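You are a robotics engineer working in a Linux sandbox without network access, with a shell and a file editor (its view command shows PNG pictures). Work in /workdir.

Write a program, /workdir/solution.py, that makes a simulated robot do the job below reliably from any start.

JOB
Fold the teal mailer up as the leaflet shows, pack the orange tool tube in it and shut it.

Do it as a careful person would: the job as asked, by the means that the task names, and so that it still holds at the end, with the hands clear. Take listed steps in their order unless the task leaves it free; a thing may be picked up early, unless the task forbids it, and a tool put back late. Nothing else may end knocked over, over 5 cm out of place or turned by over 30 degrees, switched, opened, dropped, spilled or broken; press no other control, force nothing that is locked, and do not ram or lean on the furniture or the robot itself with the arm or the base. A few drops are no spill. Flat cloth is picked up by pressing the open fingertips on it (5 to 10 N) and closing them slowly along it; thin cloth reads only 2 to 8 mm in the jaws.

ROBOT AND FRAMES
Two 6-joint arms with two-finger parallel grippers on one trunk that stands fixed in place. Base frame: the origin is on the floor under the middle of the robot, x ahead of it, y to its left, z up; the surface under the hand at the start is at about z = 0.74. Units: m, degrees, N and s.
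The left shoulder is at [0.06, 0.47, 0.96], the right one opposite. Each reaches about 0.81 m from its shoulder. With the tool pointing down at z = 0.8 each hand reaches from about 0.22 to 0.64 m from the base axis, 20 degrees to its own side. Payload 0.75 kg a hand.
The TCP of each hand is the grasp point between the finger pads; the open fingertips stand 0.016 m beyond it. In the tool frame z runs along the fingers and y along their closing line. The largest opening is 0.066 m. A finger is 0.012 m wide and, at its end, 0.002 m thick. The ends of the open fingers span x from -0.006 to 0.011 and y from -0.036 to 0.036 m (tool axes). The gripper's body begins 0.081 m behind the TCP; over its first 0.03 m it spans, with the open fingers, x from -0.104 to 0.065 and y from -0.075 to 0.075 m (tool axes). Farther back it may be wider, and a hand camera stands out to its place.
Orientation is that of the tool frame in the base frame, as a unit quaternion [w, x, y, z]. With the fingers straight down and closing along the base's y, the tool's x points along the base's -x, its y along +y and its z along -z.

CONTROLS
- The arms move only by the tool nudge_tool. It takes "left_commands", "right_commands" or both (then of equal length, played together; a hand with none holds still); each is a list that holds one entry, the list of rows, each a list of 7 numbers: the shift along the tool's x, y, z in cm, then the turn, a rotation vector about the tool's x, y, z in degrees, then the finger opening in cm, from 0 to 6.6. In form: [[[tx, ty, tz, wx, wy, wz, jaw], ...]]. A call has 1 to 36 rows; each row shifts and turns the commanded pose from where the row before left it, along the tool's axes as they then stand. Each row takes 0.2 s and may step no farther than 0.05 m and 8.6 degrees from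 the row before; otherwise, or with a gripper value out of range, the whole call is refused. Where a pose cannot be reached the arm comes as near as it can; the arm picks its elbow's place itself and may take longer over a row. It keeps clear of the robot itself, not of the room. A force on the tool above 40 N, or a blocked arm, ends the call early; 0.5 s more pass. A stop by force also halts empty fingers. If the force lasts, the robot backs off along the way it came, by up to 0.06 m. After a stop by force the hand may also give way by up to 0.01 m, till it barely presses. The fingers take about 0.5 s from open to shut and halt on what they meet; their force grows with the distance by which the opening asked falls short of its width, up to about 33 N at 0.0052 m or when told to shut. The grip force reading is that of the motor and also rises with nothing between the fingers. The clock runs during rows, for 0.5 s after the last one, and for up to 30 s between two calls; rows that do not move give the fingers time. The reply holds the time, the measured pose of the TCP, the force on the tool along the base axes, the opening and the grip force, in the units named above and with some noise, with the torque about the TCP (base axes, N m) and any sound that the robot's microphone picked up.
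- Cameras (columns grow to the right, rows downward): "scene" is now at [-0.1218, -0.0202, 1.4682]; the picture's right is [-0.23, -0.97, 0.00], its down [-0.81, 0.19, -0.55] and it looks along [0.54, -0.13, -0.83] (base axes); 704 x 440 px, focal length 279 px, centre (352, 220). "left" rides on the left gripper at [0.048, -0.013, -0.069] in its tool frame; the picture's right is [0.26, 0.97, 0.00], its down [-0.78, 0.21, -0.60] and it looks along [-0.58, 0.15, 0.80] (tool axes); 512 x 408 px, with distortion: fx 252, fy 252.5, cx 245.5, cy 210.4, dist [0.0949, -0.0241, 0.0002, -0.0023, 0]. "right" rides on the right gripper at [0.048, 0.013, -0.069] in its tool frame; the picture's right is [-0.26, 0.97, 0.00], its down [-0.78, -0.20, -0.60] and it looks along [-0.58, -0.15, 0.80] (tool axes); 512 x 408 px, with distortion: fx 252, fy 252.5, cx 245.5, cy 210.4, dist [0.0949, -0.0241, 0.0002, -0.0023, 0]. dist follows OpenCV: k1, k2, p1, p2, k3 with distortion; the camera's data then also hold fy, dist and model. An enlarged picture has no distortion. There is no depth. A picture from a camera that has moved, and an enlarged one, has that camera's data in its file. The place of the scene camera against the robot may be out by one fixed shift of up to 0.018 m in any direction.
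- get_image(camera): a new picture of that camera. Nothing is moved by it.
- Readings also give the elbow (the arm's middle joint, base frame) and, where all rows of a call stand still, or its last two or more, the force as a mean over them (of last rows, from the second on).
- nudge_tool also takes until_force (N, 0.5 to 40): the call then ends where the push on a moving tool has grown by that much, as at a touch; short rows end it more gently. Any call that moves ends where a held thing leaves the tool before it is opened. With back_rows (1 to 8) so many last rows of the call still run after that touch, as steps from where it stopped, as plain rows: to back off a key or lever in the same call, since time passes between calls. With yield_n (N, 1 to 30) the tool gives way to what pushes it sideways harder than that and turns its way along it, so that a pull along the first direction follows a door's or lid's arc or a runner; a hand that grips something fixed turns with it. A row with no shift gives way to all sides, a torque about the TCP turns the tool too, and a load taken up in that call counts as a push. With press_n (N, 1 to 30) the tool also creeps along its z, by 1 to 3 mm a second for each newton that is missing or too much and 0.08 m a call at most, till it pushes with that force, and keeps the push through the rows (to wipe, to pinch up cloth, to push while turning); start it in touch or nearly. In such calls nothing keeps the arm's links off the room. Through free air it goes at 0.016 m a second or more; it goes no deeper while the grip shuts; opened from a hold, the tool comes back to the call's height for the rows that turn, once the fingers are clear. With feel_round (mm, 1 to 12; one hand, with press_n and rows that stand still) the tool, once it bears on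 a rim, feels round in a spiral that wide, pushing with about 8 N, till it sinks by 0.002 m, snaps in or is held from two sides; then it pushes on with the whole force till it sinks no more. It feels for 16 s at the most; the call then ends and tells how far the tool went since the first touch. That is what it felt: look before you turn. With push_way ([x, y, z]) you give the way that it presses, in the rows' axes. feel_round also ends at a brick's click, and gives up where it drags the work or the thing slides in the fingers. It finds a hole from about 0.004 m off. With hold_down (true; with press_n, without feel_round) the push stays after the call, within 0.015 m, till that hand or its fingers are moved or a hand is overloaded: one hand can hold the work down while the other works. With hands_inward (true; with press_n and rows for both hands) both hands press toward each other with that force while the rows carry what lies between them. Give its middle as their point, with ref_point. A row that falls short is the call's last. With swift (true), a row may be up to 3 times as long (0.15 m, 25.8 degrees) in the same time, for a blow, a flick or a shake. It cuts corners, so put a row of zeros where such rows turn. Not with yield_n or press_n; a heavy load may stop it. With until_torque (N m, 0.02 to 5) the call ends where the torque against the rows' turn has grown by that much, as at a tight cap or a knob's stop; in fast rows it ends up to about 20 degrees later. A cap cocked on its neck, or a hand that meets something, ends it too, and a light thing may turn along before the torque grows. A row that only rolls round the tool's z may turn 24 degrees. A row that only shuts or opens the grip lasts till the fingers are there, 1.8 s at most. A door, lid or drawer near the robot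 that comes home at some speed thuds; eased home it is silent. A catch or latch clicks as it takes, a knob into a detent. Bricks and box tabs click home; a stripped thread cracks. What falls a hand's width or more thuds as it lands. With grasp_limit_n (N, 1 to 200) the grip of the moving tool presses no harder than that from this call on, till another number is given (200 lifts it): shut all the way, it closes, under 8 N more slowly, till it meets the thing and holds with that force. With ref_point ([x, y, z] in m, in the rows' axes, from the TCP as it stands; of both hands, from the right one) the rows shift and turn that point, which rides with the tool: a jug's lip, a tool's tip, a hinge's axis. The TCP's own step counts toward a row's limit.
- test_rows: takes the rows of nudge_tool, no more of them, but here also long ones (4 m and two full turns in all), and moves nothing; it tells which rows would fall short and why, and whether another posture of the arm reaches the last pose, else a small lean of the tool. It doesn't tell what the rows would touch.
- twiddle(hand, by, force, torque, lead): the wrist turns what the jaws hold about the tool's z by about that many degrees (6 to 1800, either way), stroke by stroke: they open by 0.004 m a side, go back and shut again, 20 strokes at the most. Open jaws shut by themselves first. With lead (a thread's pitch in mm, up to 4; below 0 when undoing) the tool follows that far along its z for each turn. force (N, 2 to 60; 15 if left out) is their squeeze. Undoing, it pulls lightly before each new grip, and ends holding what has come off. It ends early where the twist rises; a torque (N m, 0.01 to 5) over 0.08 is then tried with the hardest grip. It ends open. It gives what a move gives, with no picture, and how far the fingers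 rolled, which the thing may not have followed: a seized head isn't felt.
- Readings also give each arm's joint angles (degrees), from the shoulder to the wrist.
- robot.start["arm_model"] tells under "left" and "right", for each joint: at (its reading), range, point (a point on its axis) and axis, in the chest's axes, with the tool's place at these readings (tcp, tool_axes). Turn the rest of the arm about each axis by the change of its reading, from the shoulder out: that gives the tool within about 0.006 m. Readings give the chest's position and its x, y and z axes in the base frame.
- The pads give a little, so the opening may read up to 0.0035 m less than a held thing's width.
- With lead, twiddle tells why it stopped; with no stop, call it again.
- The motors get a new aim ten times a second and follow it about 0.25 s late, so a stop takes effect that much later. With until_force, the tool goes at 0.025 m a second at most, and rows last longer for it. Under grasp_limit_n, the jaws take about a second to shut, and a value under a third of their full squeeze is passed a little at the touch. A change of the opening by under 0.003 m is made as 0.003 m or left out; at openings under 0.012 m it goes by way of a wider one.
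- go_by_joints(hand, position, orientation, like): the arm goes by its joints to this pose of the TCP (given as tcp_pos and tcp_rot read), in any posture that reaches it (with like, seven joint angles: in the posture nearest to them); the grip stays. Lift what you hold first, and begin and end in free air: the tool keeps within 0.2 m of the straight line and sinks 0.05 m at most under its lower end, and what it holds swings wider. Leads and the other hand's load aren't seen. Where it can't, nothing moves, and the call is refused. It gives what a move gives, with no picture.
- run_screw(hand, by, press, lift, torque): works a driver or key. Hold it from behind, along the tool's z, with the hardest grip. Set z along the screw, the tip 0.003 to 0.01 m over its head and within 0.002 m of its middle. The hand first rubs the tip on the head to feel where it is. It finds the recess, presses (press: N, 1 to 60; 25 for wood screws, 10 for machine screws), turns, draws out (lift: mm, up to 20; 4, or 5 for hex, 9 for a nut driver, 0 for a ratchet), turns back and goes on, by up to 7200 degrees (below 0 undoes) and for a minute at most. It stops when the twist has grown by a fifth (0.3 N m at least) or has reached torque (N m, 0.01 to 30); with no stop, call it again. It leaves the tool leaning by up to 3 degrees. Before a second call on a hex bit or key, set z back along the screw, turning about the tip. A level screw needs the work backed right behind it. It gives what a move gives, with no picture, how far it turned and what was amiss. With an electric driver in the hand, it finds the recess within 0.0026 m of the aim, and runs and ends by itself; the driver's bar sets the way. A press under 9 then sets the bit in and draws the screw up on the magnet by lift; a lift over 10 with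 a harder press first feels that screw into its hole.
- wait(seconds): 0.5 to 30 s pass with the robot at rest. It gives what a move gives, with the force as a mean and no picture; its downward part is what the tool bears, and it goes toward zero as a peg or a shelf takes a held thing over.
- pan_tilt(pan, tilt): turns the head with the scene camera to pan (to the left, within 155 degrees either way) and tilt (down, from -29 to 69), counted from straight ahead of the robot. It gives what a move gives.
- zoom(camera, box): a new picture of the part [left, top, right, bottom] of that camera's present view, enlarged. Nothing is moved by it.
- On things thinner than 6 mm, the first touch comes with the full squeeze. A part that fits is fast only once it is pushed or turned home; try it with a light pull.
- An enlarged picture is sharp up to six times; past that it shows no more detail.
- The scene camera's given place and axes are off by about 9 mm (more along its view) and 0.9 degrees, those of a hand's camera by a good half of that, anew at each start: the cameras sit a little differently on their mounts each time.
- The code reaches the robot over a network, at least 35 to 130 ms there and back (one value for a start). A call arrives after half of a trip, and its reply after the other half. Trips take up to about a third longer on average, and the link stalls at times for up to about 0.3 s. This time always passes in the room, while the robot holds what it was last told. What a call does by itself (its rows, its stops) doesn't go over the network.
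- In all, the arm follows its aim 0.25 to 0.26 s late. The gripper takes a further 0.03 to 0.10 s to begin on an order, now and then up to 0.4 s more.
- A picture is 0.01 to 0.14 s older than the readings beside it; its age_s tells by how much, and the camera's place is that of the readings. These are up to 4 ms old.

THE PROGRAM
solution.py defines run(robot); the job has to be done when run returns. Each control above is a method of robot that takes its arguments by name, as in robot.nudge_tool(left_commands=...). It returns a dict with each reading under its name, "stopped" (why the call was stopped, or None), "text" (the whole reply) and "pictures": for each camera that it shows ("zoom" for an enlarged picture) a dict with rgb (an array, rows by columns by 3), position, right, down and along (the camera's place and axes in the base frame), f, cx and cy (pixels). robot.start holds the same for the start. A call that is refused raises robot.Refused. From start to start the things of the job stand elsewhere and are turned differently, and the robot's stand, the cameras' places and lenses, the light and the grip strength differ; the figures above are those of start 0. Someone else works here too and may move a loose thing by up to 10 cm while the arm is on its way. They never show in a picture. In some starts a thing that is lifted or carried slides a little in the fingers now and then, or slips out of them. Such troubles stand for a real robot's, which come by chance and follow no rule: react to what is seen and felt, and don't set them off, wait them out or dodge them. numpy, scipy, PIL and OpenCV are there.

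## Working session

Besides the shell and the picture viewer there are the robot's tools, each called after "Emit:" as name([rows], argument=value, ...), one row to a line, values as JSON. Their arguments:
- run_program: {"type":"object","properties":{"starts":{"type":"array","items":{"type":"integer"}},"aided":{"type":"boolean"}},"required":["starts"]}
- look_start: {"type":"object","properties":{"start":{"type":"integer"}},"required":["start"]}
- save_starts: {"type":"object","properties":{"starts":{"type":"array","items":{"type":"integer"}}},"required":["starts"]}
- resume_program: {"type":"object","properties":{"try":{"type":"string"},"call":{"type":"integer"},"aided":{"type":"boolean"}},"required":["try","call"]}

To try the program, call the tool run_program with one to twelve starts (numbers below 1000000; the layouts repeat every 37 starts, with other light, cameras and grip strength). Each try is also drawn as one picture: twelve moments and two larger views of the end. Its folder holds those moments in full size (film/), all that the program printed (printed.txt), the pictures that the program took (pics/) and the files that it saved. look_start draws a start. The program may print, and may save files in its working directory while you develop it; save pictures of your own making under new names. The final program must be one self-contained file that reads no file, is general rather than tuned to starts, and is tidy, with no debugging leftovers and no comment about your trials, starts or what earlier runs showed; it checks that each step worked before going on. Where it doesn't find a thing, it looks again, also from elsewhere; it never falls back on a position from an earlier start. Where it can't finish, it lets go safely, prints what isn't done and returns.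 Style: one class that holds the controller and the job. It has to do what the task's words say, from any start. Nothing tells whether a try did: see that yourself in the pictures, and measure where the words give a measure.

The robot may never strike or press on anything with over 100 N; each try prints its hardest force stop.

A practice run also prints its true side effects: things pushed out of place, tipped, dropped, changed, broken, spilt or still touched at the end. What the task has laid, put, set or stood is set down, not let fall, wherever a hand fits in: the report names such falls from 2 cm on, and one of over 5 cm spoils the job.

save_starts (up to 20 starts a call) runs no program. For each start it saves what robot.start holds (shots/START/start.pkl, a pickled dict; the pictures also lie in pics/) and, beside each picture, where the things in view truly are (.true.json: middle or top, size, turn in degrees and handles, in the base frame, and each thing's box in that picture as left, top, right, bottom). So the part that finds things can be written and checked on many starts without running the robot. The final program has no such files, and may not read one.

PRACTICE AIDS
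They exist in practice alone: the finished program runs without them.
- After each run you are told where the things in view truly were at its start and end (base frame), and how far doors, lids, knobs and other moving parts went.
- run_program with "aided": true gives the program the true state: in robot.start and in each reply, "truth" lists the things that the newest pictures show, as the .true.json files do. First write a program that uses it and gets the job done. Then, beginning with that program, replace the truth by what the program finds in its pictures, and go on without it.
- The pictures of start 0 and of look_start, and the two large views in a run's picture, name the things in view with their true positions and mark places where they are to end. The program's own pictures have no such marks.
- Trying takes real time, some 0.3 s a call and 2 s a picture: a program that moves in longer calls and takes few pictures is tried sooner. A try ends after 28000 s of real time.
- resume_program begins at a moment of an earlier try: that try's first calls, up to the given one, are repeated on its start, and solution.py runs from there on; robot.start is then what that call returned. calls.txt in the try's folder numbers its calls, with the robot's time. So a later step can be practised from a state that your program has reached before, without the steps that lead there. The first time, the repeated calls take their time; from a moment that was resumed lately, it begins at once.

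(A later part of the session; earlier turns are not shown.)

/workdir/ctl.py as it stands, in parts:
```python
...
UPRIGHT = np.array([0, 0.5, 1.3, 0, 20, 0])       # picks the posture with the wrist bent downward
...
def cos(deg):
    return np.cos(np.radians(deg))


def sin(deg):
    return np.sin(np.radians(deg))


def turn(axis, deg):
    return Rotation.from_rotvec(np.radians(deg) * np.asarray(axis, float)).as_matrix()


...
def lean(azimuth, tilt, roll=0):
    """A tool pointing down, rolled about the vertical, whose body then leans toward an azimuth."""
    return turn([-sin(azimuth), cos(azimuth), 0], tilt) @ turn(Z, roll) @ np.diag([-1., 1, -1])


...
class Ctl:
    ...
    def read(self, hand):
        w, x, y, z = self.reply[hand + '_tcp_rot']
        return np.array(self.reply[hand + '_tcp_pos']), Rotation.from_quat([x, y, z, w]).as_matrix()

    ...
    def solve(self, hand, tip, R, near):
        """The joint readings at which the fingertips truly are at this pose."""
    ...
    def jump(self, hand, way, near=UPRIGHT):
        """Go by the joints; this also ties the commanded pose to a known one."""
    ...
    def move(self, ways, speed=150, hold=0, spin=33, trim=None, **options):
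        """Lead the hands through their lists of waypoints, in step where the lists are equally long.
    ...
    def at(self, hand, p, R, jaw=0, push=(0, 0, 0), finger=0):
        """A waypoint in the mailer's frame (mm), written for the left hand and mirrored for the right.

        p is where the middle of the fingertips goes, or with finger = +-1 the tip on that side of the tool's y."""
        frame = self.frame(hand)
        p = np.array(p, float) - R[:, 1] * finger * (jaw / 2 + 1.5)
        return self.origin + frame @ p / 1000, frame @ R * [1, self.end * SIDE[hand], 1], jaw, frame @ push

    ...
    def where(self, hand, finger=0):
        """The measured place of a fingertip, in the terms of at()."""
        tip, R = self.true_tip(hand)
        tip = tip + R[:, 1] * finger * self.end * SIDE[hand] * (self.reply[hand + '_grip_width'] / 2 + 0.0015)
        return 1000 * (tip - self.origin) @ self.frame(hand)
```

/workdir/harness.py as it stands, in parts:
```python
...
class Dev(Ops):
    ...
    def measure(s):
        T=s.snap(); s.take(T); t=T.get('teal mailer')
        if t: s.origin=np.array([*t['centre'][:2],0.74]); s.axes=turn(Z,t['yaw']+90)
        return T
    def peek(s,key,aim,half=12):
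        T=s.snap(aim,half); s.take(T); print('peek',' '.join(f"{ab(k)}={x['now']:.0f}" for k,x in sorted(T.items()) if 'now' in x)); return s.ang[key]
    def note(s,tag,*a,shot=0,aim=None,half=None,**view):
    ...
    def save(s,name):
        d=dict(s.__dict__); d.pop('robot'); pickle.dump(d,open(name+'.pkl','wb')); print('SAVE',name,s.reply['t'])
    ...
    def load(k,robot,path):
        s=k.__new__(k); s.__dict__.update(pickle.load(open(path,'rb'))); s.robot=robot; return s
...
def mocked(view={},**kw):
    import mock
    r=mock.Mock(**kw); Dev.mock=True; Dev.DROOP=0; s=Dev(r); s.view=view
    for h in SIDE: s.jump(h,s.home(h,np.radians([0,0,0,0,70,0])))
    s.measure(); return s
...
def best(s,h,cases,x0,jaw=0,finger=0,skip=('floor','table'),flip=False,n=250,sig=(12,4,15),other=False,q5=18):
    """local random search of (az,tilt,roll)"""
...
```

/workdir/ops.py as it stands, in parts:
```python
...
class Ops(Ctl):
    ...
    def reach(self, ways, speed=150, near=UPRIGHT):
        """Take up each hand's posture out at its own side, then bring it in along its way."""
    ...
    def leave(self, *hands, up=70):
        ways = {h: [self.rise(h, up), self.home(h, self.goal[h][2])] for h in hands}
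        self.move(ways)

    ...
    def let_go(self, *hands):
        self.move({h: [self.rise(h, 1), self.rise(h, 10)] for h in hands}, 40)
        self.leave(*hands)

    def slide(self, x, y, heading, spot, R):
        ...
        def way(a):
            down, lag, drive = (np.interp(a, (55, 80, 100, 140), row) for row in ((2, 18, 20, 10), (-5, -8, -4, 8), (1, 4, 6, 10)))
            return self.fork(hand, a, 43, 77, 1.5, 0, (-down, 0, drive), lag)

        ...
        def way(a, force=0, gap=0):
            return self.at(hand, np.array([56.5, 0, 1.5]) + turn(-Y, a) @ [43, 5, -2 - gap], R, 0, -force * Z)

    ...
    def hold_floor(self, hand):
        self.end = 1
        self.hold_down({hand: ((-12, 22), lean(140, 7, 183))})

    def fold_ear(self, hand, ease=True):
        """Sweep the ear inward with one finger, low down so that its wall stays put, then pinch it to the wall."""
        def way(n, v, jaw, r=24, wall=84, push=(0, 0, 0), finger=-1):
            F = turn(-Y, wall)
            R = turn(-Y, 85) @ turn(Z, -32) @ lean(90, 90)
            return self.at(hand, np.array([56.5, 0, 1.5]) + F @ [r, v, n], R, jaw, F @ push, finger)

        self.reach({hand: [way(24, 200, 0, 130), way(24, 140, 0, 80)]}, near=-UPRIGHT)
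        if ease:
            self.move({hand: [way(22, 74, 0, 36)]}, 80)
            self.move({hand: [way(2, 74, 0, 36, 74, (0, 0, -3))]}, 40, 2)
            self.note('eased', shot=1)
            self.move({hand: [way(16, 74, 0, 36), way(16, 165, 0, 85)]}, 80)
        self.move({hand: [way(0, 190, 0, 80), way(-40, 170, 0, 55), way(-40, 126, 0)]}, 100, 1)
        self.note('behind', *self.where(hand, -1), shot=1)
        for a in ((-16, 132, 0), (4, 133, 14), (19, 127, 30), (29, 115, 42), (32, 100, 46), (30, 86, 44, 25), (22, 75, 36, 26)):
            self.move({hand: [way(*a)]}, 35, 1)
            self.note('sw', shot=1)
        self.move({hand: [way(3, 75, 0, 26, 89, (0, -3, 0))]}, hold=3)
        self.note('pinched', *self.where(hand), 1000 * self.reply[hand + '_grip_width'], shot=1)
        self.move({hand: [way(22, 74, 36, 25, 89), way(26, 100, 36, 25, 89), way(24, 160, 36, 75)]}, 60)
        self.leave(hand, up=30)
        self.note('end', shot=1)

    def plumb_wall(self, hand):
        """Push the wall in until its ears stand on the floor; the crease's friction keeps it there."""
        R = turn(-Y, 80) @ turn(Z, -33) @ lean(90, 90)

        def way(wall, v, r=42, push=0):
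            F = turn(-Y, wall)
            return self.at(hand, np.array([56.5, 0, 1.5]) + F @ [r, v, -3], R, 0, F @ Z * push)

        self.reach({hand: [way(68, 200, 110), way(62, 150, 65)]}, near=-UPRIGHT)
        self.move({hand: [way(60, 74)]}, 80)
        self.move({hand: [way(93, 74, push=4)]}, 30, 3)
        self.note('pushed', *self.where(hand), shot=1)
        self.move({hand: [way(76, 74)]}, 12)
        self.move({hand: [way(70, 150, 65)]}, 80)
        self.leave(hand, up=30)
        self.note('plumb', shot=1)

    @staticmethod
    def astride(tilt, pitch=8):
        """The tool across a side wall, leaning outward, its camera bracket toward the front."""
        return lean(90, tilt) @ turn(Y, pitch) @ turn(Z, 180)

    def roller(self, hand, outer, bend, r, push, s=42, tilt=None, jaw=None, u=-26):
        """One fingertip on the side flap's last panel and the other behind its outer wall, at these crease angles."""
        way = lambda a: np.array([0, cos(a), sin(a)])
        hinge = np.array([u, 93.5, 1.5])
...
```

Emit:
run_program(starts=[18,4], aided=true)

```text
start 18: the program ran to its end; ended at 271 s after 137 calls; force stops 0; side effects: none; picture: runs/040_start18/film.png
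truly, at the start (base frame, m): teal mailer middle [0.322, -0.048, 0.741], turned -89.0 degrees; orange tool tube middle [0.538, 0.152, 0.753], turned -7.0 degrees; teal mailer inside top [0.326, -0.048, 0.743], turned -89.0 degrees; teal mailer right back ear middle [0.406, -0.161, 0.741], turned to 0.0 degrees (shut 90.0, open 0.0); teal mailer right wall top middle [0.325, -0.198, 0.741], turned to 0.0 degrees (shut 90.0, open 0.0); teal mailer right outer wall middle [0.325, -0.168, 0.741], turned to -0.0 degrees (shut 90.0, open 0.0); teal mailer right inner wall middle [0.326, -0.228, 0.741], turned to 0.0 degrees (shut 90.0, open 0.0); teal mailer left wall top middle [0.319, 0.101, 0.741], turned to 0.0 degrees (shut 90.0, open 0.0); teal mailer left inner wall middle [0.319, 0.131, 0.741], turned to 0.0 degrees (shut 90.0, open 0.0); teal mailer left outer wall middle [0.32, 0.072, 0.741], turned to -0.0 degrees (shut 90.0, open 0.0); teal mailer right lid wing middle [0.49, -0.146, 0.741], turned to 0.0 degrees (shut 90.0, open 0.0); teal mailer right front ear middle [0.243, -0.165, 0.741], turned to -0.0 degrees (shut 90.0, open 0.0); teal mailer left back ear middle [0.402, 0.068, 0.741], turned to 0.0 degrees (shut 90.0, open 0.0); teal mailer back wall middle [0.406, -0.047, 0.741], turned to -0.0 degrees (shut 90.0, open 0.0); teal mailer left front ear middle [0.238, 0.065, 0.741], turned to -0.0 degrees (shut 90.0, open 0.0); teal mailer lid middle [0.487, -0.045, 0.741], turned to -0.0 degrees (shut 90.0, open 0.0)
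truly, at the end (base frame, m): teal mailer middle [0.392, 0.0, 0.742], turned -90.0 degrees; orange tool tube middle [0.48, 0.31, 0.753], turned 0.0 degrees; teal mailer inside top [0.396, 0.0, 0.743], turned -90.0 degrees; teal mailer left lid wing middle [0.463, 0.1, 0.85], turned to -0.4 degrees (shut 90.0, open 0.0); teal mailer right lid wing middle [0.461, -0.102, 0.85], turned to 0.0 degrees (shut 90.0, open 0.0); yellow hose plug middle [0.475, -0.439, 0.747], turned 0.0 degrees; teal mailer tuck flap middle [0.471, -0.001, 0.926], turned to -0.0 degrees (shut 90.0, open 0.0); red hose plug middle [0.385, -0.419, 0.747], turned 0.0 degrees; blue hose plug middle [0.43, -0.444, 0.747], turned 0.0 degrees; teal mailer left back ear middle [0.462, 0.112, 0.765], turned to -22.2 degrees (shut 90.0, open 0.0); teal mailer left inner wall middle [0.393, 0.179, 0.742], turned to -0.0 degrees (shut 90.0, open 0.0); teal mailer right inner wall middle [0.391, -0.179, 0.742], turned to -0.0 degrees (shut 90.0, open 0.0); teal mailer right back ear middle [0.46, -0.114, 0.765], turned to -22.2 degrees (shut 90.0, open 0.0); teal mailer left wall top middle [0.393, 0.15, 0.742], turned to 0.7 degrees (shut 90.0, open 0.0); teal mailer right wall top middle [0.391, -0.15, 0.742], turned to 0.6 degrees (shut 90.0, open 0.0); teal mailer lid middle [0.462, -0.001, 0.849], turned to 0.1 degrees (shut 90.0, open 0.0)
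truly, parts that move: teal mailer right back ear turns from 90 (shut) to 0 (open) degrees: 0 at the start, -48.4 to 0.1 on the way, -22.2 at the end; teal mailer right wall top turns from 90 (shut) to 0 (open) degrees: 0 at the start, 0 to 0.8 on the way, 0.6 at the end; teal mailer right outer wall turns from 90 (shut) to 0 (open) degrees: -0 at the start, -0.1 to 0.7 on the way, 0 at the end; teal mailer right inner wall turns from 90 (shut) to 0 (open) degrees: 0 at the start, 0 to 0 on the way, -0 at the end; teal mailer left wall top turns from 90 (shut) to 0 (open) degrees: 0 at the start, 0 to 1 on the way, 0.7 at the end; teal mailer left inner wall turns from 90 (shut) to 0 (open) degrees: 0 at the start, 0 to 0 on the way, -0 at the end; teal mailer left outer wall turns from 90 (shut) to 0 (open) degrees: -0 at the start, -0.1 to 0.2 on the way, -0 at the end; teal mailer right lid wing turns from 90 (shut) to 0 (open) degrees: 0 at the start, 0 to 0 on the way, 0 at the end
SAVE a 38.5
arc 78.3 74.5 42.4 | bw=67 lbe=16 | M[-1  0  0] 0 t0 lerr[ 0 -1  4] lF[ 3 -1 -2] rerr[-1 -2  0]
grip 77.8 75.0 42.0 2.5 | bw=63 lbe=16 l=2 | M[-2  1  0] 0 t0 lerr[ 0 -1  3] lF[-4  8  6] rerr[-1 -2  0]
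alone 53.2 75.6 47.2 | bw=92 lbe=11 | M[-4  2  0] -1 t0 lerr[-9 -1  3]
tipped 23.9 76.1 33.7 | bw=133 lwt=1 l=-1 | M[-5  2  0] -2 t0 lerr[-2 -1  2] rerr[ 2 -2  0]
SAVE b 99.5
pressed 15.0 2.4 26.6 9.1 25.2 | bw=142 lbe=-11 lwt=1 rbe=-11 rfe=1 | M[-5  2  0] -2 t0 rerr[ 7 -4  2]
pressed 18.7 0.3 25.4 9.2 23.1 | bw=146 lbe=-20 lwt=1 rbe=-20 rfe=1 | M[-5  2  0] -2 t0 rerr[ 6 -4  0]
end  | bw=91 rbe=-22 rfe=1 | M[-15   3   0] -3 t0
SAVE c 131.6
SAVE d 152.7
arc 76.5 73.6 42.3 | bw=86 fw=68 lbe=-22 lfe=15 lwt=1 rbe=-22 rfe=1 rwt=1 | M[0 0 0] 0 t0 lerr[ 2 -2  4] lF[-2 -2 -5] rerr[ 0 -3  0]
grip 71.6 76.0 43.1 2.5 | bw=86 fw=65 lbe=-22 lfe=15 lwt=1 rbe=-22 rfe=1 rwt=1 | M[2 0 0] -1 t0 lerr[6 0 4] lF[ 4 -6  0]
alone 54.4 76.4 46.7 | bw=86 fw=86 lbe=-22 lfe=13 lwt=1 rfe=1 | M[4 1 1] 0 t0 lerr[ 8 -1  3]
tipped 27.5 78.9 36.1 | bw=86 fw=127 lbe=-22 lfe=1 lwt=1 row=1 | M[0 4 0] 0 t0 lerr[-1  2  4] rerr[ 1 -1  2]
SAVE e 217.9
pressed 15.0 3.1 22.4 3.0 25.9 | bw=84 fw=147 lbe=-22 lfe=-23 lwt=1 rbe=-22 rfe=-22 rwt=1 | M[-2  2  0] -1 t0 lerr[2 2 0] rerr[-3  2  3]
pressed 19.7 2.1 21.2 3.3 24.9 | bw=84 fw=149 lbe=-22 lfe=-29 lwt=1 rbe=-22 rfe=-29 rwt=1 | M[-2  2  0] -1 t0 lerr[3 2 1] rerr[-2  2  2]
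pressed 22.8 1.3 20.8 3.3 24.1 | bw=84 fw=150 lbe=-22 lfe=-34 lwt=1 rbe=-22 rfe=-34 rwt=1 | M[-2  2  0] -1 t0 lerr[3 2 2] rerr[-2  2  1]
pressed 24.8 0.5 20.5 3.4 23.3 | bw=84 fw=152 lbe=-22 lfe=-40 lwt=1 rbe=-22 rfe=-40 rwt=1 | M[-2  2  0] -1 t0 lerr[2 2 2]
end  | lfe=-40 rbe=-22 rfe=-40 rwt=1 | M[ 7 -2  0] -2 t0 lerr[2 2 5]
SAVE f 250.3
SAVE g 271.3

start 4: the program crashed; ended at 3 s after 4 calls; force stops 0; side effects: none; picture: runs/040_start4/film.png
truly, at the start (base frame, m): teal mailer middle [0.338, -0.158, 0.741], turned -99.0 degrees; orange tool tube middle [0.588, 0.007, 0.753], turned 170.0 degrees; teal mailer inside top [0.342, -0.158, 0.743], turned -99.0 degrees; drilled hub middle [0.439, 0.588, 0.754], turned -110.0 degrees; pin block middle [0.478, 0.485, 0.752], turned -90.0 degrees; studded hub middle [0.457, 0.867, 0.764], turned -76.0 degrees; teal mailer right outer wall middle [0.319, -0.276, 0.741], turned to -0.0 degrees (shut 90.0, open 0.0); teal mailer right wall top middle [0.315, -0.306, 0.741], turned to 0.0 degrees (shut 90.0, open 0.0); teal mailer right back ear middle [0.401, -0.284, 0.741], turned to 0.0 degrees (shut 90.0, open 0.0); teal mailer right inner wall middle [0.31, -0.335, 0.741], turned to 0.0 degrees (shut 90.0, open 0.0); teal mailer right front ear middle [0.24, -0.258, 0.741], turned to -0.0 degrees (shut 90.0, open 0.0); teal mailer back wall middle [0.421, -0.171, 0.741], turned to -0.0 degrees (shut 90.0, open 0.0); teal mailer front wall middle [0.257, -0.145, 0.741], turned to 0.0 degrees (shut 90.0, open 0.0); teal mailer right lid wing middle [0.486, -0.284, 0.741], turned to 0.0 degrees (shut 90.0, open 0.0); bushed flex ring middle [0.568, 0.855, 0.746], turned -65.0 degrees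; teal mailer lid middle [0.501, -0.184, 0.741], turned to -0.0 degrees (shut 90.0, open 0.0)
truly, at the end (base frame, m): teal mailer middle [0.338, -0.158, 0.741], turned -99.0 degrees; orange tool tube middle [0.588, 0.007, 0.753], turned 170.0 degrees; teal mailer inside top [0.342, -0.158, 0.743], turned -99.0 degrees; teal mailer right inner wall middle [0.31, -0.335, 0.741], turned to 0.0 degrees (shut 90.0, open 0.0); teal mailer right wall top middle [0.315, -0.306, 0.741], turned to 0.0 degrees (shut 90.0, open 0.0); teal mailer right back ear middle [0.401, -0.284, 0.741], turned to 0.0 degrees (shut 90.0, open 0.0); pin block middle [0.478, 0.485, 0.752], turned -90.0 degrees; red hose plug middle [0.385, -0.519, 0.747], turned 0.0 degrees; teal mailer right outer wall middle [0.319, -0.276, 0.741], turned to -0.0 degrees (shut 90.0, open 0.0); teal mailer right lid wing middle [0.486, -0.284, 0.741], turned to 0.0 degrees (shut 90.0, open 0.0); blue hose plug middle [0.43, -0.544, 0.747], turned 0.0 degrees; yellow hose plug middle [0.475, -0.539, 0.747], turned 0.0 degrees; teal mailer right front ear middle [0.24, -0.258, 0.741], turned to -0.0 degrees (shut 90.0, open 0.0); drilled hub middle [0.439, 0.588, 0.754], turned -110.0 degrees; teal mailer back wall middle [0.421, -0.171, 0.741], turned to -0.0 degrees (shut 90.0, open 0.0); teal mailer lid middle [0.501, -0.184, 0.741], turned to -0.0 degrees (shut 90.0, open 0.0)
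truly, parts that move: teal mailer right outer wall turns from 90 (shut) to 0 (open) degrees: -0 at the start, -0 to -0 on the way, -0 at the end; teal mailer right wall top turns from 90 (shut) to 0 (open) degrees: 0 at the start, 0 to 0 on the way, 0 at the end; teal mailer right back ear turns from 90 (shut) to 0 (open) degrees: 0 at the start, 0 to 0 on the way, 0 at the end; teal mailer right inner wall turns from 90 (shut) to 0 (open) degrees: 0 at the start, 0 to 0 on the way, 0 at the end; teal mailer right front ear turns from 90 (shut) to 0 (open) degrees: -0 at the start, -0 to -0 on the way, -0 at the end; teal mailer back wall turns from 90 (shut) to 0 (open) degrees: -0 at the start, -0 to -0 on the way, -0 at the end; teal mailer front wall turns from 90 (shut) to 0 (open) degrees: 0 at the start, 0 to 0 on the way, 0 at the end; teal mailer right lid wing turns from 90 (shut) to 0 (open) degrees: 0 at the start, 0 to 0 on the way, 0 at the end
Traceback (most recent call last):
  File "solution.py", line 7, in run
    s.lift_tube('left',t['centre'],t['yaw']); s.park_tube('left',0.48,0.31); s.measure()
    ~~~~~~~~~~~^^^^^^^^^^^^^^^^^^^^^^^^^^^^^
  File "/workdir/ops.py", line 243, in lift_tube
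    self.reach({hand: [spot(110, 55), spot(40, 55)]})
    ~~~~~~~~~~^^^^^^^^^^^^^^^^^^^^^^^^^^^^^^^^^^^^^^^
  File "/workdir/ops.py", line 21, in reach
    q = self.solve(h, *way[-1][:2], near)
  File "/workdir/ctl.py", line 116, in solve
    raise Trouble(f'the {hand} hand cannot reach {tip.round(3)}')
ctl.Trouble: the left hand cannot reach [0.588 0.007 0.78 ]
```

```bash
cd /workdir && python - <<'E'
t=open('/workdir/ops.py').read()
t=t.replace("def fold_ear(self, hand, ease=True):","def fold_ear(self, hand, ear=-22, ease=False):")
t=t.replace("""        self.reach({hand: [way(24, 200, 0, 130), way(24, 140, 0, 80)]}, near=-UPRIGHT)
        if ease:
""","""        back = min(53 * sin(ear) - 14, -10)
        self.reach({hand: [way(0, 200, 0, 130), way(back, 180, 0, 80)]}, near=-UPRIGHT)
        if ease:
            self.move({hand: [way(24, 140, 0, 80)]})
""")
t=t.replace("""        self.move({hand: [way(0, 190, 0, 80), way(-40, 170, 0, 55), way(-40, 126, 0)]}, 100, 1)""","""        self.move({hand: [way(back, 170, 0, 55), way(back, 90 + 38 * cos(ear), 0)]}, 100, 1)""")
t=t.replace("for a in ((-16, 132, 0), (4, 133, 14)","for a in ((back / 2, 130, 0), (4, 133, 14)")
open('/workdir/ops.py','w').write(t)
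E
cat > solution.py <<'E'
import sys; sys.path.insert(0,'/workdir')
from harness import *
def run(robot):
    s=Dev.load(robot,'/workdir/runs/040_start18/g.pkl'); s.only=None; s.half=30; s.aim=(0,85,30)
    s.hold_floor('right'); s.measure()
    s.aim=(45,95,30); s.half=22; s.fold_ear('left',-22); s.end=-1; s.aim=(-45,95,30); s.fold_ear('left',-40); s.end=1; s.save('a')
    s.peek('back wall',(56,30,30)); s.peek('front wall',(-56,30,30))
E
```

```text
(no output)
```

Emit:
resume_program(try="040_start18", call=137, aided=true)

```text
start 18: the program ran to its end; ended at 332 s after 52 calls; force stops 0; side effects: mailer is still touched; picture: runs/041_start18/film.png
truly, at the start (base frame, m): teal mailer middle [0.322, -0.048, 0.741], turned -89.0 degrees; orange tool tube middle [0.538, 0.152, 0.753], turned -7.0 degrees; teal mailer inside top [0.326, -0.048, 0.743], turned -89.0 degrees; teal mailer right back ear middle [0.406, -0.161, 0.741], turned to 0.0 degrees (shut 90.0, open 0.0); teal mailer right wall top middle [0.325, -0.198, 0.741], turned to 0.0 degrees (shut 90.0, open 0.0); teal mailer right outer wall middle [0.325, -0.168, 0.741], turned to -0.0 degrees (shut 90.0, open 0.0); teal mailer right inner wall middle [0.326, -0.228, 0.741], turned to 0.0 degrees (shut 90.0, open 0.0); teal mailer left wall top middle [0.319, 0.101, 0.741], turned to 0.0 degrees (shut 90.0, open 0.0); teal mailer left inner wall middle [0.319, 0.131, 0.741], turned to 0.0 degrees (shut 90.0, open 0.0); teal mailer left outer wall middle [0.32, 0.072, 0.741], turned to -0.0 degrees (shut 90.0, open 0.0); teal mailer right lid wing middle [0.49, -0.146, 0.741], turned to 0.0 degrees (shut 90.0, open 0.0); teal mailer right front ear middle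 [0.243, -0.165, 0.741], turned to -0.0 degrees (shut 90.0, open 0.0); teal mailer left back ear middle [0.402, 0.068, 0.741], turned to 0.0 degrees (shut 90.0, open 0.0); teal mailer back wall middle [0.406, -0.047, 0.741], turned to -0.0 degrees (shut 90.0, open 0.0); teal mailer left front ear middle [0.238, 0.065, 0.741], turned to -0.0 degrees (shut 90.0, open 0.0); teal mailer lid middle [0.487, -0.045, 0.741], turned to -0.0 degrees (shut 90.0, open 0.0)
truly, at the end (base frame, m): teal mailer middle [0.401, -0.009, 0.741], turned -97.0 degrees; orange tool tube middle [0.48, 0.31, 0.753], turned 0.0 degrees; teal mailer inside top [0.405, -0.009, 0.743], turned -97.0 degrees; teal mailer front wall middle [0.348, -0.002, 0.768], turned to 95.8 degrees (shut 90.0, open 0.0); teal mailer back wall middle [0.459, -0.016, 0.768], turned to 85.5 degrees (shut 90.0, open 0.0); teal mailer right front ear middle [0.319, -0.108, 0.768], turned to -39.7 degrees (shut 90.0, open 0.0); teal mailer right outer wall middle [0.386, -0.128, 0.742], turned to 0.4 degrees (shut 90.0, open 0.0); teal mailer left back ear middle [0.445, 0.076, 0.769], turned to 91.7 degrees (shut 90.0, open 0.0); teal mailer lid middle [0.465, -0.017, 0.849], turned to 0.9 degrees (shut 90.0, open 0.0); teal mailer right back ear middle [0.455, -0.129, 0.766], turned to -22.2 degrees (shut 90.0, open 0.0); teal mailer right wall top middle [0.383, -0.157, 0.742], turned to 0.6 degrees (shut 90.0, open 0.0); teal mailer left front ear middle [0.363, 0.111, 0.766], turned to 3.9 degrees (shut 90.0, open 0.0); teal mailer left outer wall middle [0.416, 0.11, 0.741], turned to 0.0 degrees (shut 90.0, open 0.0); teal mailer right lid wing middle [0.452, -0.117, 0.85], turned to 0.0 degrees (shut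 90.0, open 0.0); teal mailer right inner wall middle [0.379, -0.187, 0.742], turned to -0.0 degrees (shut 90.0, open 0.0); teal mailer left wall top middle [0.419, 0.14, 0.742], turned to 1.3 degrees (shut 90.0, open 0.0)
truly, parts that move: teal mailer right back ear turns from 90 (shut) to 0 (open) degrees: 0 at the start, -48.4 to 0.1 on the way, -22.2 at the end; teal mailer right wall top turns from 90 (shut) to 0 (open) degrees: 0 at the start, 0 to 0.8 on the way, 0.6 at the end; teal mailer right outer wall turns from 90 (shut) to 0 (open) degrees: -0 at the start, -0.1 to 0.7 on the way, 0.4 at the end; teal mailer right inner wall turns from 90 (shut) to 0 (open) degrees: 0 at the start, 0 to 0 on the way, -0 at the end; teal mailer left wall top turns from 90 (shut) to 0 (open) degrees: 0 at the start, 0 to 1.3 on the way, 1.3 at the end; teal mailer left inner wall turns from 90 (shut) to 0 (open) degrees: 0 at the start, 0 to 0 on the way, -0 at the end; teal mailer left outer wall turns from 90 (shut) to 0 (open) degrees: -0 at the start, -1.2 to 0.2 on the way, 0 at the end; teal mailer right lid wing turns from 90 (shut) to 0 (open) degrees: 0 at the start, 0 to 0 on the way, 0 at the end
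behind 94.1 124.4 20.9 | bw=83 fw=95 lbe=-22 lfe=-40 lwt=1 rbe=-22 rfe=-40 rwt=1 | M[0 0 0] 0 t0
sw  | bw=83 fw=95 lbe=-11 lfe=-40 lwt=1 rbe=-22 rfe=-40 rwt=1 | M[0 0 0] 0 t0 lerr[ 3 -1  0]
sw  | bw=84 fw=95 lbe=14 lfe=-40 lwt=1 rbe=-22 rfe=-40 rwt=1 | M[0 0 0] 0 t0
sw  | bw=86 fw=95 lbe=32 lfe=-40 lwt=1 rbe=-22 rfe=-40 rwt=1 | M[0 0 0] 0 t0
sw  | bw=88 fw=95 lbe=54 lfe=-40 lwt=1 rbe=-22 rfe=-40 rwt=1 | M[0 0 0] 0 t0
sw  | bw=88 fw=95 lbe=79 lfe=-40 lwt=1 rbe=-22 rfe=-40 rwt=1 | M[0 0 0] 0 t0
sw  | bw=83 fw=95 lbe=107 lfe=-40 lwt=1 rbe=-22 rfe=-40 rwt=1 | M[0 0 0] 0 t0
sw  | bw=79 fw=95 lbe=128 lfe=-40 lwt=1 rbe=-22 rfe=-40 rwt=1 | M[0 0 0] 0 t0
pinched 58.4 75.5 28.4 4.3 | bw=87 fw=95 lbe=172 lfe=-40 lwt=1 l=1 rbe=-22 rfe=-40 rwt=1 | M[0 0 0] 0 t0 lerr[3 1 1]
end  | bw=86 fw=95 lbe=92 lfe=-40 lwt=1 l=1 rbe=-22 rfe=-40 rwt=1 | M[0 0 0] 0 t0
behind 104.7 118.7 20.2 | bw=86 fw=95 lbe=92 lfe=-40 lwt=1 l=1 rbe=-22 rfe=-40 rwt=1 | M[0 0 0] 0 t0
sw  | bw=86 fw=96 lbe=92 lfe=-32 lwt=1 l=1 rbe=-22 rfe=-40 rwt=1 | M[ 0 -1  0] 0 t0
sw  | bw=86 fw=98 lbe=92 lwt=1 l=1 rbe=-22 rfe=-40 rwt=1 | M[ 0 -1  0] 0 t0
sw  | bw=86 fw=98 lbe=92 lfe=16 lwt=1 l=1 rbe=-22 rfe=-40 rwt=1 | M[ 0 -1  0] 0 t0
sw  | bw=86 fw=99 lbe=92 lfe=17 lwt=1 l=1 rbe=-22 rfe=-40 rwt=1 | M[ 4 -4  1] -4 t0 lerr[-1  3 -1] rerr[ 2 -2  1]
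sw  | bw=86 fw=101 lbe=92 lfe=17 low=-1 lwt=1 l=1 rbe=-22 rfe=-40 rwt=1 | M[ 8 -7  1] -6 t0 lerr[-2  3 -2] rerr[ 4 -4  1]
sw  | bw=86 fw=101 lbe=92 lfe=17 low=-1 lwt=1 l=1 rbe=-22 rfe=-40 rwt=1 | M[ 9 -8  1] -7 t0 lerr[-3  6 -3] rerr[ 6 -5  1]
sw  | bw=86 fw=101 lbe=92 lfe=11 lwt=1 l=1 rbe=-22 rfe=-40 rwt=1 | M[ 9 -8  0] -7 t0 rerr[ 5 -5  1]
pinched 54.8 71.8 29.7 0.0 | bw=86 fw=96 lbe=92 lfe=4 lwt=1 l=1 rbe=-22 rfe=-40 rwt=1 | M[ 9 -8  0] -7 t0 lerr[ 1 -3  2] rerr[ 5 -5  1]
end  | bw=86 fw=96 lbe=92 lfe=4 lwt=1 l=1 rbe=-22 rfe=-40 rwt=1 | M[ 9 -9  0] -7 t0 lerr[-2  1 -3] rerr[ 5 -5  1]
SAVE a 331.4
peek bw=86 fw=96 lbe=92 lfe=4 low=0 lwt=1 l=1 rbe=-22 rfe=-40 riw=-0 rlw=0 row=0 rwt=1
peek bw=86 fw=96 lbe=92 lfe=4 low=0 lwt=1 l=1 rbe=-22 rfe=-40 riw=-0 rlw=0 row=0 rwt=1
```

```bash
cd /workdir && tail -4 runs/041_start18/calls.txt && python - <<'E'
t=open('/workdir/ops.py').read()
a=t.index("        if ease:"); b=t.index("        self.move({hand: [way(back, 170")
t=t[:a]+t[b:]
t=t.replace("def fold_ear(self, hand, ear=-22, ease=False):","def fold_ear(self, hand, ear=-22):")
a=t.index('    def plumb_wall'); b=t.index('    @staticmethod')
t=t[:a]+'''    def nudge_wall(self, hand, now, to):
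        """Push a standing wall in or out to an angle; the crease's friction keeps part of that."""
        R, side = turn(-Y, 84) @ turn(Z, -33) @ lean(90, 90), np.sign(to - now)

        def way(wall, v, r=40, push=0):
            F = turn(-Y, wall)
            return self.at(hand, np.array([56.5, 0, 1.5]) + F @ [r, v, -3 * side], R, 0, F @ Z * push * side)

        clear = now - 24 * side
        self.reach({hand: [way(clear, 200, 125), way(clear, 140, 80)]}, near=-UPRIGHT)
        self.move({hand: [way(clear, 72)]}, 80)
        self.move({hand: [way(to, 72, push=3)]}, 30, 8)
        self.note('pushed', *self.where(hand), shot=1)
        self.move({hand: [way(now - 12 * side, 72)]}, 15)
        self.move({hand: [way(clear, 72), way(clear, 150, 85)]}, 80)
        self.leave(hand, up=30)
        self.note('nudged', shot=1)

'''+t[b:]
open('/workdir/ops.py','w').write(t)
E
cat > solution.py <<'E'
import sys; sys.path.insert(0,'/workdir')
from harness import *
def run(robot):
    s=Dev.load(robot,'/workdir/runs/041_start18/a.pkl'); s.only=('pushed','nudged','pinched','end','sw'); s.aim=(0,0,30); s.half=40
    s.let_go('right'); s.measure(); s.slide(0.385,0,0,(0,170),lean(90,20,90)); s.measure()
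    s.hold_floor('right'); s.measure(); s.end=-1; s.aim=(-45,80,30); s.half=22
    s.nudge_wall('left',96,58); s.save('a'); s.fold_ear('left',0); s.end=1; s.save('b')
    s.peek('back wall',(56,30,30))
E
```

```text
186 331.4 s nudge_tool
187 331.5 s zoom
188 331.6 s zoom
189 331.6 s zoom
```

Emit:
resume_program(try="041_start18", call=189, aided=true)

```text
start 18: the program ran to its end; ended at 409 s after 47 calls; force stops 0; side effects: mailer is still touched; picture: runs/042_start18/film.png
truly, at the start (base frame, m): teal mailer middle [0.322, -0.048, 0.741], turned -89.0 degrees; orange tool tube middle [0.538, 0.152, 0.753], turned -7.0 degrees; teal mailer inside top [0.326, -0.048, 0.743], turned -89.0 degrees; teal mailer right back ear middle [0.406, -0.161, 0.741], turned to 0.0 degrees (shut 90.0, open 0.0); teal mailer right wall top middle [0.325, -0.198, 0.741], turned to 0.0 degrees (shut 90.0, open 0.0); teal mailer right outer wall middle [0.325, -0.168, 0.741], turned to -0.0 degrees (shut 90.0, open 0.0); teal mailer right inner wall middle [0.326, -0.228, 0.741], turned to 0.0 degrees (shut 90.0, open 0.0); teal mailer left wall top middle [0.319, 0.101, 0.741], turned to 0.0 degrees (shut 90.0, open 0.0); teal mailer left inner wall middle [0.319, 0.131, 0.741], turned to 0.0 degrees (shut 90.0, open 0.0); teal mailer left outer wall middle [0.32, 0.072, 0.741], turned to -0.0 degrees (shut 90.0, open 0.0); teal mailer right lid wing middle [0.49, -0.146, 0.741], turned to 0.0 degrees (shut 90.0, open 0.0); teal mailer right front ear middle [0.243, -0.165, 0.741], turned to -0.0 degrees (shut 90.0, open 0.0); teal mailer left back ear middle [0.402, 0.068, 0.741], turned to 0.0 degrees (shut 90.0, open 0.0); teal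 mailer back wall middle [0.406, -0.047, 0.741], turned to -0.0 degrees (shut 90.0, open 0.0); teal mailer left front ear middle [0.238, 0.065, 0.741], turned to -0.0 degrees (shut 90.0, open 0.0); teal mailer lid middle [0.487, -0.045, 0.741], turned to -0.0 degrees (shut 90.0, open 0.0)
truly, at the end (base frame, m): teal mailer middle [0.382, 0.007, 0.741], turned -86.0 degrees; orange tool tube middle [0.48, 0.31, 0.753], turned 0.0 degrees; teal mailer inside top [0.386, 0.007, 0.743], turned -86.0 degrees; teal mailer front wall middle [0.321, 0.003, 0.767], turned to 81.3 degrees (shut 90.0, open 0.0); teal mailer back wall middle [0.44, 0.011, 0.768], turned to 85.5 degrees (shut 90.0, open 0.0); teal mailer right outer wall middle [0.39, -0.113, 0.742], turned to 0.1 degrees (shut 90.0, open 0.0); teal mailer right front ear middle [0.313, -0.107, 0.764], turned to -41.1 degrees (shut 90.0, open 0.0); teal mailer left back ear middle [0.409, 0.098, 0.769], turned to 91.4 degrees (shut 90.0, open 0.0); teal mailer lid middle [0.446, 0.012, 0.849], turned to 0.4 degrees (shut 90.0, open 0.0); teal mailer right wall top middle [0.392, -0.142, 0.742], turned to -0.1 degrees (shut 90.0, open 0.0); teal mailer left front ear middle [0.311, 0.117, 0.766], turned to -5.4 degrees (shut 90.0, open 0.0); teal mailer left outer wall middle [0.373, 0.127, 0.742], turned to 0.5 degrees (shut 90.0, open 0.0); teal mailer right inner wall middle [0.394, -0.172, 0.742], turned to 0.1 degrees (shut 90.0, open 0.0); teal mailer left wall top middle [0.371, 0.157, 0.742], turned to -0.1 degrees (shut 90.0, open 0.0); teal mailer left lid wing middle [0.439, 0.112, 0.85], turned to -0.3 degrees (shut 90.0, open 0.0); teal mailer tuck flap middle [0.452, 0.012, 0.927], turned to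 -0.0 degrees (shut 90.0, open 0.0)
truly, parts that move: teal mailer right back ear turns from 90 (shut) to 0 (open) degrees: 0 at the start, -22.2 to 0 on the way, -22.1 at the end; teal mailer right wall top turns from 90 (shut) to 0 (open) degrees: 0 at the start, -0.3 to 0.6 on the way, -0.1 at the end; teal mailer right outer wall turns from 90 (shut) to 0 (open) degrees: -0 at the start, -0 to 0.4 on the way, 0.1 at the end; teal mailer right inner wall turns from 90 (shut) to 0 (open) degrees: 0 at the start, 0 to 0.3 on the way, 0.1 at the end; teal mailer left wall top turns from 90 (shut) to 0 (open) degrees: 0 at the start, -0.1 to 1.3 on the way, -0.1 at the end; teal mailer left inner wall turns from 90 (shut) to 0 (open) degrees: 0 at the start, -0.1 to 0.1 on the way, 0.1 at the end; teal mailer left outer wall turns from 90 (shut) to 0 (open) degrees: -0 at the start, -1.2 to 0.5 on the way, 0.5 at the end; teal mailer right lid wing turns from 90 (shut) to 0 (open) degrees: 0 at the start, 0 to 0 on the way, 0 at the end
pushed 67.8 74.9 38.8 | bw=86 fw=81 lbe=92 lfe=-16 rbe=-22 rfe=-42 | M[-9  6  1] 5 t0 lerr[7 3 2] rerr[-8  4  0]
nudged  | bw=86 fw=82 lbe=92 lfe=-5 rbe=-22 rfe=-42 | M[-9  6  0] 5 t0 rerr[-8  4  0]
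SAVE a 385.5
sw  | bw=86 fw=82 lbe=91 lfe=-5 rbe=-22 rfe=-40 | M[-9  6  0] 5 t0 rerr[-8  4  0]
sw  | bw=86 fw=82 lbe=91 lfe=-5 rbe=-22 rfe=-40 | M[-9  6  0] 5 t0 rerr[-8  4  0]
sw  | bw=86 fw=82 lbe=91 lfe=-5 rbe=-22 rfe=-40 | M[-9  6  0] 5 t0 rerr[-8  4  0]
sw  | bw=86 fw=82 lbe=91 lfe=-6 rbe=-22 rfe=-40 | M[-9  6  0] 5 t0 rerr[-8  4  0]
sw  | bw=86 fw=81 lbe=91 lfe=-14 rbe=-22 rfe=-40 | M[-9  6  0] 5 t0 rerr[-8  4  0]
sw  | bw=86 fw=81 lbe=91 lfe=-26 rbe=-22 rfe=-40 | M[-9  6  0] 5 t0 lerr[4 3 0] rerr[-8  4  0]
sw  | bw=86 fw=81 lbe=91 lfe=-23 rbe=-22 rfe=-40 | M[-9  6  0] 5 t0 lerr[8 5 0] rerr[-8  4  0]
pinched 54.5 73.5 28.8 0.0 | bw=86 fw=81 lbe=91 lfe=-5 rbe=-22 rfe=-40 | M[-9  6  0] 5 t0 rerr[-7  4  0]
end  | bw=86 fw=81 lbe=91 lfe=-5 rbe=-22 rfe=-41 | M[-9  6  0] 6 t0 lerr[-1 -2 -1] rerr[-8  4  0]
SAVE b 408.5
peek bw=86 fw=81 lbe=91 lfe=-5 low=0 lwt=-0 l=0 rbe=-22 rfe=-41 riw=0 rlw=0 row=0 rwt=-0
```

```bash
cd /workdir && tail -1 runs/042_start18/calls.txt && cat > solution.py <<'E'
import sys; sys.path.insert(0,'/workdir')
from harness import *
def run(robot):
    s=Dev.load(robot,'/workdir/runs/042_start18/b.pkl'); s.only=('pinched','end','sw'); s.aim=(0,0,30); s.half=40
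    s.let_go('right'); s.measure(); s.slide(0.385,0,0,(0,170),lean(90,20,90)); s.measure()
    s.hold_floor('right'); s.measure(); s.end=-1; s.aim=(-45,80,30); s.half=22
    s.fold_ear('left',-8); s.end=1; s.let_go('right'); s.aim=(0,0,30); s.half=40; s.measure(); s.save('a'); s.only=('pinched','end')
    s.hold_floor('left'); s.measure(); s.fold_ear('right',-22); s.measure(); s.end=-1; s.fold_ear('right',-40); s.end=1; s.let_go('left'); s.measure(); s.save('b')
    s.peek('back wall',(56,30,30))
E
```

```text
236 408.7 s zoom
```

Emit:
resume_program(try="042_start18", call=236, aided=true)

```text
start 18: the program ran to its end; ended at 537 s after 80 calls; force stops 0; side effects: none; picture: runs/043_start18/film.png
truly, at the start (base frame, m): teal mailer middle [0.322, -0.048, 0.741], turned -89.0 degrees; orange tool tube middle [0.538, 0.152, 0.753], turned -7.0 degrees; teal mailer inside top [0.326, -0.048, 0.743], turned -89.0 degrees; teal mailer right back ear middle [0.406, -0.161, 0.741], turned to 0.0 degrees (shut 90.0, open 0.0); teal mailer right wall top middle [0.325, -0.198, 0.741], turned to 0.0 degrees (shut 90.0, open 0.0); teal mailer right outer wall middle [0.325, -0.168, 0.741], turned to -0.0 degrees (shut 90.0, open 0.0); teal mailer right inner wall middle [0.326, -0.228, 0.741], turned to 0.0 degrees (shut 90.0, open 0.0); teal mailer left wall top middle [0.319, 0.101, 0.741], turned to 0.0 degrees (shut 90.0, open 0.0); teal mailer left inner wall middle [0.319, 0.131, 0.741], turned to 0.0 degrees (shut 90.0, open 0.0); teal mailer left outer wall middle [0.32, 0.072, 0.741], turned to -0.0 degrees (shut 90.0, open 0.0); teal mailer right lid wing middle [0.49, -0.146, 0.741], turned to 0.0 degrees (shut 90.0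, open 0.0); teal mailer right front ear middle [0.243, -0.165, 0.741], turned to -0.0 degrees (shut 90.0, open 0.0); teal mailer left back ear middle [0.402, 0.068, 0.741], turned to 0.0 degrees (shut 90.0, open 0.0); teal mailer back wall middle [0.406, -0.047, 0.741], turned to -0.0 degrees (shut 90.0, open 0.0); teal mailer left front ear middle [0.238, 0.065, 0.741], turned to -0.0 degrees (shut 90.0, open 0.0); teal mailer lid middle [0.487, -0.045, 0.741], turned to -0.0 degrees (shut 90.0, open 0.0)
truly, at the end (base frame, m): teal mailer middle [0.386, 0.0, 0.741], turned -91.0 degrees; orange tool tube middle [0.48, 0.31, 0.753], turned 0.0 degrees; teal mailer inside top [0.39, 0.0, 0.743], turned -91.0 degrees; teal mailer left lid wing middle [0.452, 0.101, 0.85], turned to -0.3 degrees (shut 90.0, open 0.0); teal mailer left inner wall middle [0.387, 0.179, 0.742], turned to 0.1 degrees (shut 90.0, open 0.0); pin block middle [0.478, 0.585, 0.752], turned -90.0 degrees; teal mailer tuck flap middle [0.456, -0.001, 0.927], turned to -0.0 degrees (shut 90.0, open 0.0); teal mailer left wall top middle [0.387, 0.15, 0.742], turned to -0.1 degrees (shut 90.0, open 0.0); teal mailer right lid wing middle [0.449, -0.102, 0.85], turned to 1.3 degrees (shut 90.0, open 0.0); teal mailer left outer wall middle [0.387, 0.12, 0.742], turned to 0.0 degrees (shut 90.0, open 0.0); teal mailer left back ear middle [0.421, 0.089, 0.769], turned to 91.4 degrees (shut 90.0, open 0.0); teal mailer left front ear middle [0.353, 0.09, 0.768], turned to 91.9 degrees (shut 90.0, open 0.0); teal mailer lid middle [0.45, -0.001, 0.849], turned to 0.9 degrees (shut 90.0, open 0.0); drilled hub middle [0.439, 0.688, 0.754], turned -110.0 degrees; teal mailer back wall middle [0.444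, 0.0, 0.768], turned to 85.1 degrees (shut 90.0, open 0.0); teal mailer right inner wall middle [0.384, -0.179, 0.742], turned to 0.1 degrees (shut 90.0, open 0.0)
truly, parts that move: teal mailer right back ear turns from 90 (shut) to 0 (open) degrees: 0 at the start, -22.2 to 172 on the way, 91.9 at the end; teal mailer right wall top turns from 90 (shut) to 0 (open) degrees: 0 at the start, -0.3 to 0.6 on the way, -0.1 at the end; teal mailer right outer wall turns from 90 (shut) to 0 (open) degrees: -0 at the start, -0 to 0.4 on the way, 0 at the end; teal mailer right inner wall turns from 90 (shut) to 0 (open) degrees: 0 at the start, 0 to 0.3 on the way, 0.1 at the end; teal mailer left wall top turns from 90 (shut) to 0 (open) degrees: 0 at the start, -0.2 to 1.3 on the way, -0.1 at the end; teal mailer left inner wall turns from 90 (shut) to 0 (open) degrees: 0 at the start, 0 to 0.1 on the way, 0.1 at the end; teal mailer left outer wall turns from 90 (shut) to 0 (open) degrees: -0 at the start, -0 to 0.7 on the way, 0 at the end; teal mailer right lid wing turns from 90 (shut) to 0 (open) degrees: 0 at the start, 0 to 1.3 on the way, 1.3 at the end
sw  | bw=85 fw=81 lbe=91 rbe=-22 rfe=-40 | M[0 0 0] -0 t0
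sw  | bw=85 fw=84 lbe=91 lfe=13 rbe=-22 rfe=-40 | M[0 0 0] -0 t0
sw  | bw=85 fw=87 lbe=91 lfe=31 rbe=-22 rfe=-40 | M[0 0 0] -0 t0
sw  | bw=85 fw=90 lbe=91 lfe=55 rbe=-22 rfe=-40 | M[0 0 0] -0 t0
sw  | bw=85 fw=91 lbe=91 lfe=82 rbe=-22 rfe=-40 | M[0 0 0] -0 t0
sw  | bw=85 fw=88 lbe=91 lfe=109 rbe=-22 rfe=-40 | M[0 0 0] -0 t0
sw  | bw=85 fw=84 lbe=91 lfe=134 rbe=-22 rfe=-40 | M[0 0 0] -0 t0
pinched 56.1 73.8 28.1 4.7 | bw=85 fw=88 lbe=91 lfe=172 rbe=-22 rfe=-40 | M[0 0 0] -0 t0
end  | bw=85 fw=87 lbe=91 lfe=92 rbe=-22 rfe=-40 | M[0 0 0] -0 t0 lerr[-2 -1 -2]
SAVE a 473.6
pinched 58.6 76.0 28.3 4.3 | bw=86 fw=87 lbe=91 lfe=92 l=1 rbe=172 rfe=-40 rlw=1 | M[0 0 0] -0 t0 rerr[ 3 -1  1]
end  | bw=85 fw=87 lbe=91 lfe=92 l=1 rbe=92 rfe=-40 | M[0 0 0] -0 t0 rerr[-3  0  0]
pinched 54.5 74.9 27.7 4.3 | bw=85 fw=88 lbe=91 lfe=92 l=1 rbe=92 rfe=172 rlw=1 | M[1 0 0] -0 t0
end  | bw=85 fw=87 lbe=91 lfe=92 l=1 rbe=92 rfe=92 | M[1 0 0] -0 t0 rerr[-2  2 -2]
SAVE b 537.2
peek bw=85 lbe=91 lfe=92 liw=0 llw=-0 low=0 lwt=-0 l=1 rbe=92 rfe=92 tf=-0
```

```bash
cd /workdir && tail -1 runs/043_start18/calls.txt && cat > m2.py <<'E'
from harness import *
s=mocked(x=0.385,y=0,yaw=0,tube=(.3,.6,0),ang={'back wall':88,'front wall':88,'back ear':90,'front ear':90}); s.robot.m.geom('leaflet').pos[0]=0.595
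s.jump('left',s.at('left',(-20,90,60),s.astride(4,10),20),-UPRIGHT); print(np.degrees(s.goal['left'][2]).round())
r=s.robot; r.d.qpos[r.ai['left']:r.ai['left']+6]=s.solve('left',*s.at('left',(-20,90,14),s.astride(4,10),20)[:2],-UPRIGHT)
A=[{'back wall':91,'front wall':91,'right outer wall':90,'right wall top':90,'right inner wall':90}]
for p in((-15,20,3),(-25,25,3),(-15,40,3),(-20,50,3)):
    print(p)
    for x0,fl in(((110,20,180),False),((110,20,-140),False),((100,30,90),False),((100,30,-90),False)):
        best(s,'right',[(p,a) for a in A],x0,flip=fl,n=150,other=True)
E
time python m2.py
```

```text
316 537.4 s zoom
[-47.  39.  80. 169. -66. -42.]
(-15, 20, 3)
   8 [ 96  24 181] rail|right wall top [  51   42   90   26   30 -149]
   11 [ 102   15 -125] d405|left rail [ 53  45  81  10  40 -78]
   9 [115  24  79] finger-1|front wall [ 53  41  93  12  23 122]
   7 [  91   22 -135] cam|right outer wall [  51   44   86   24   35 -102]
(-25, 25, 3)
   11 [ 80  21 184] cam|lid [  50   43   86   26   39 -144]
   2 [  87   11 -120] finger1|front wall [ 54  46  78   9  48 -72]
   11 [101  14  82] finger-1|front wall [ 53  43  85   9  40 129]
   4 [ 94  25 -90] d405|left rail [ 51  41  91  30  30 -63]
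(-15, 40, 3)
   14 [113  12 183] cam|lid [  54   43   85    4   40 -127]
   17 [ 132   15 -185] finger1|front wall [  55   41   89   -3   35 -127]
   12 [133  12  80] rail|right lid wing [ 54  43  86  -2  40 136]
   18 [ 121   14 -177] finger1|front wall [  54   42   88    2   36 -124]
(-20, 50, 3)
   9 [124   2 152] rail|left rail [  54   46   78    0   54 -154]
   16 [ 114    8 -178] finger1|right inner wall [  54   43   84    2   45 -126]
   9 [166   7  88] rail|right lid wing [ 56  44  82  -6  49 147]
   11 [  92    3 -125] finger1|front wall [ 54  47  76   2  55 -72]
real	0m2.305s
user	0m2.322s
sys	0m0.085s
```

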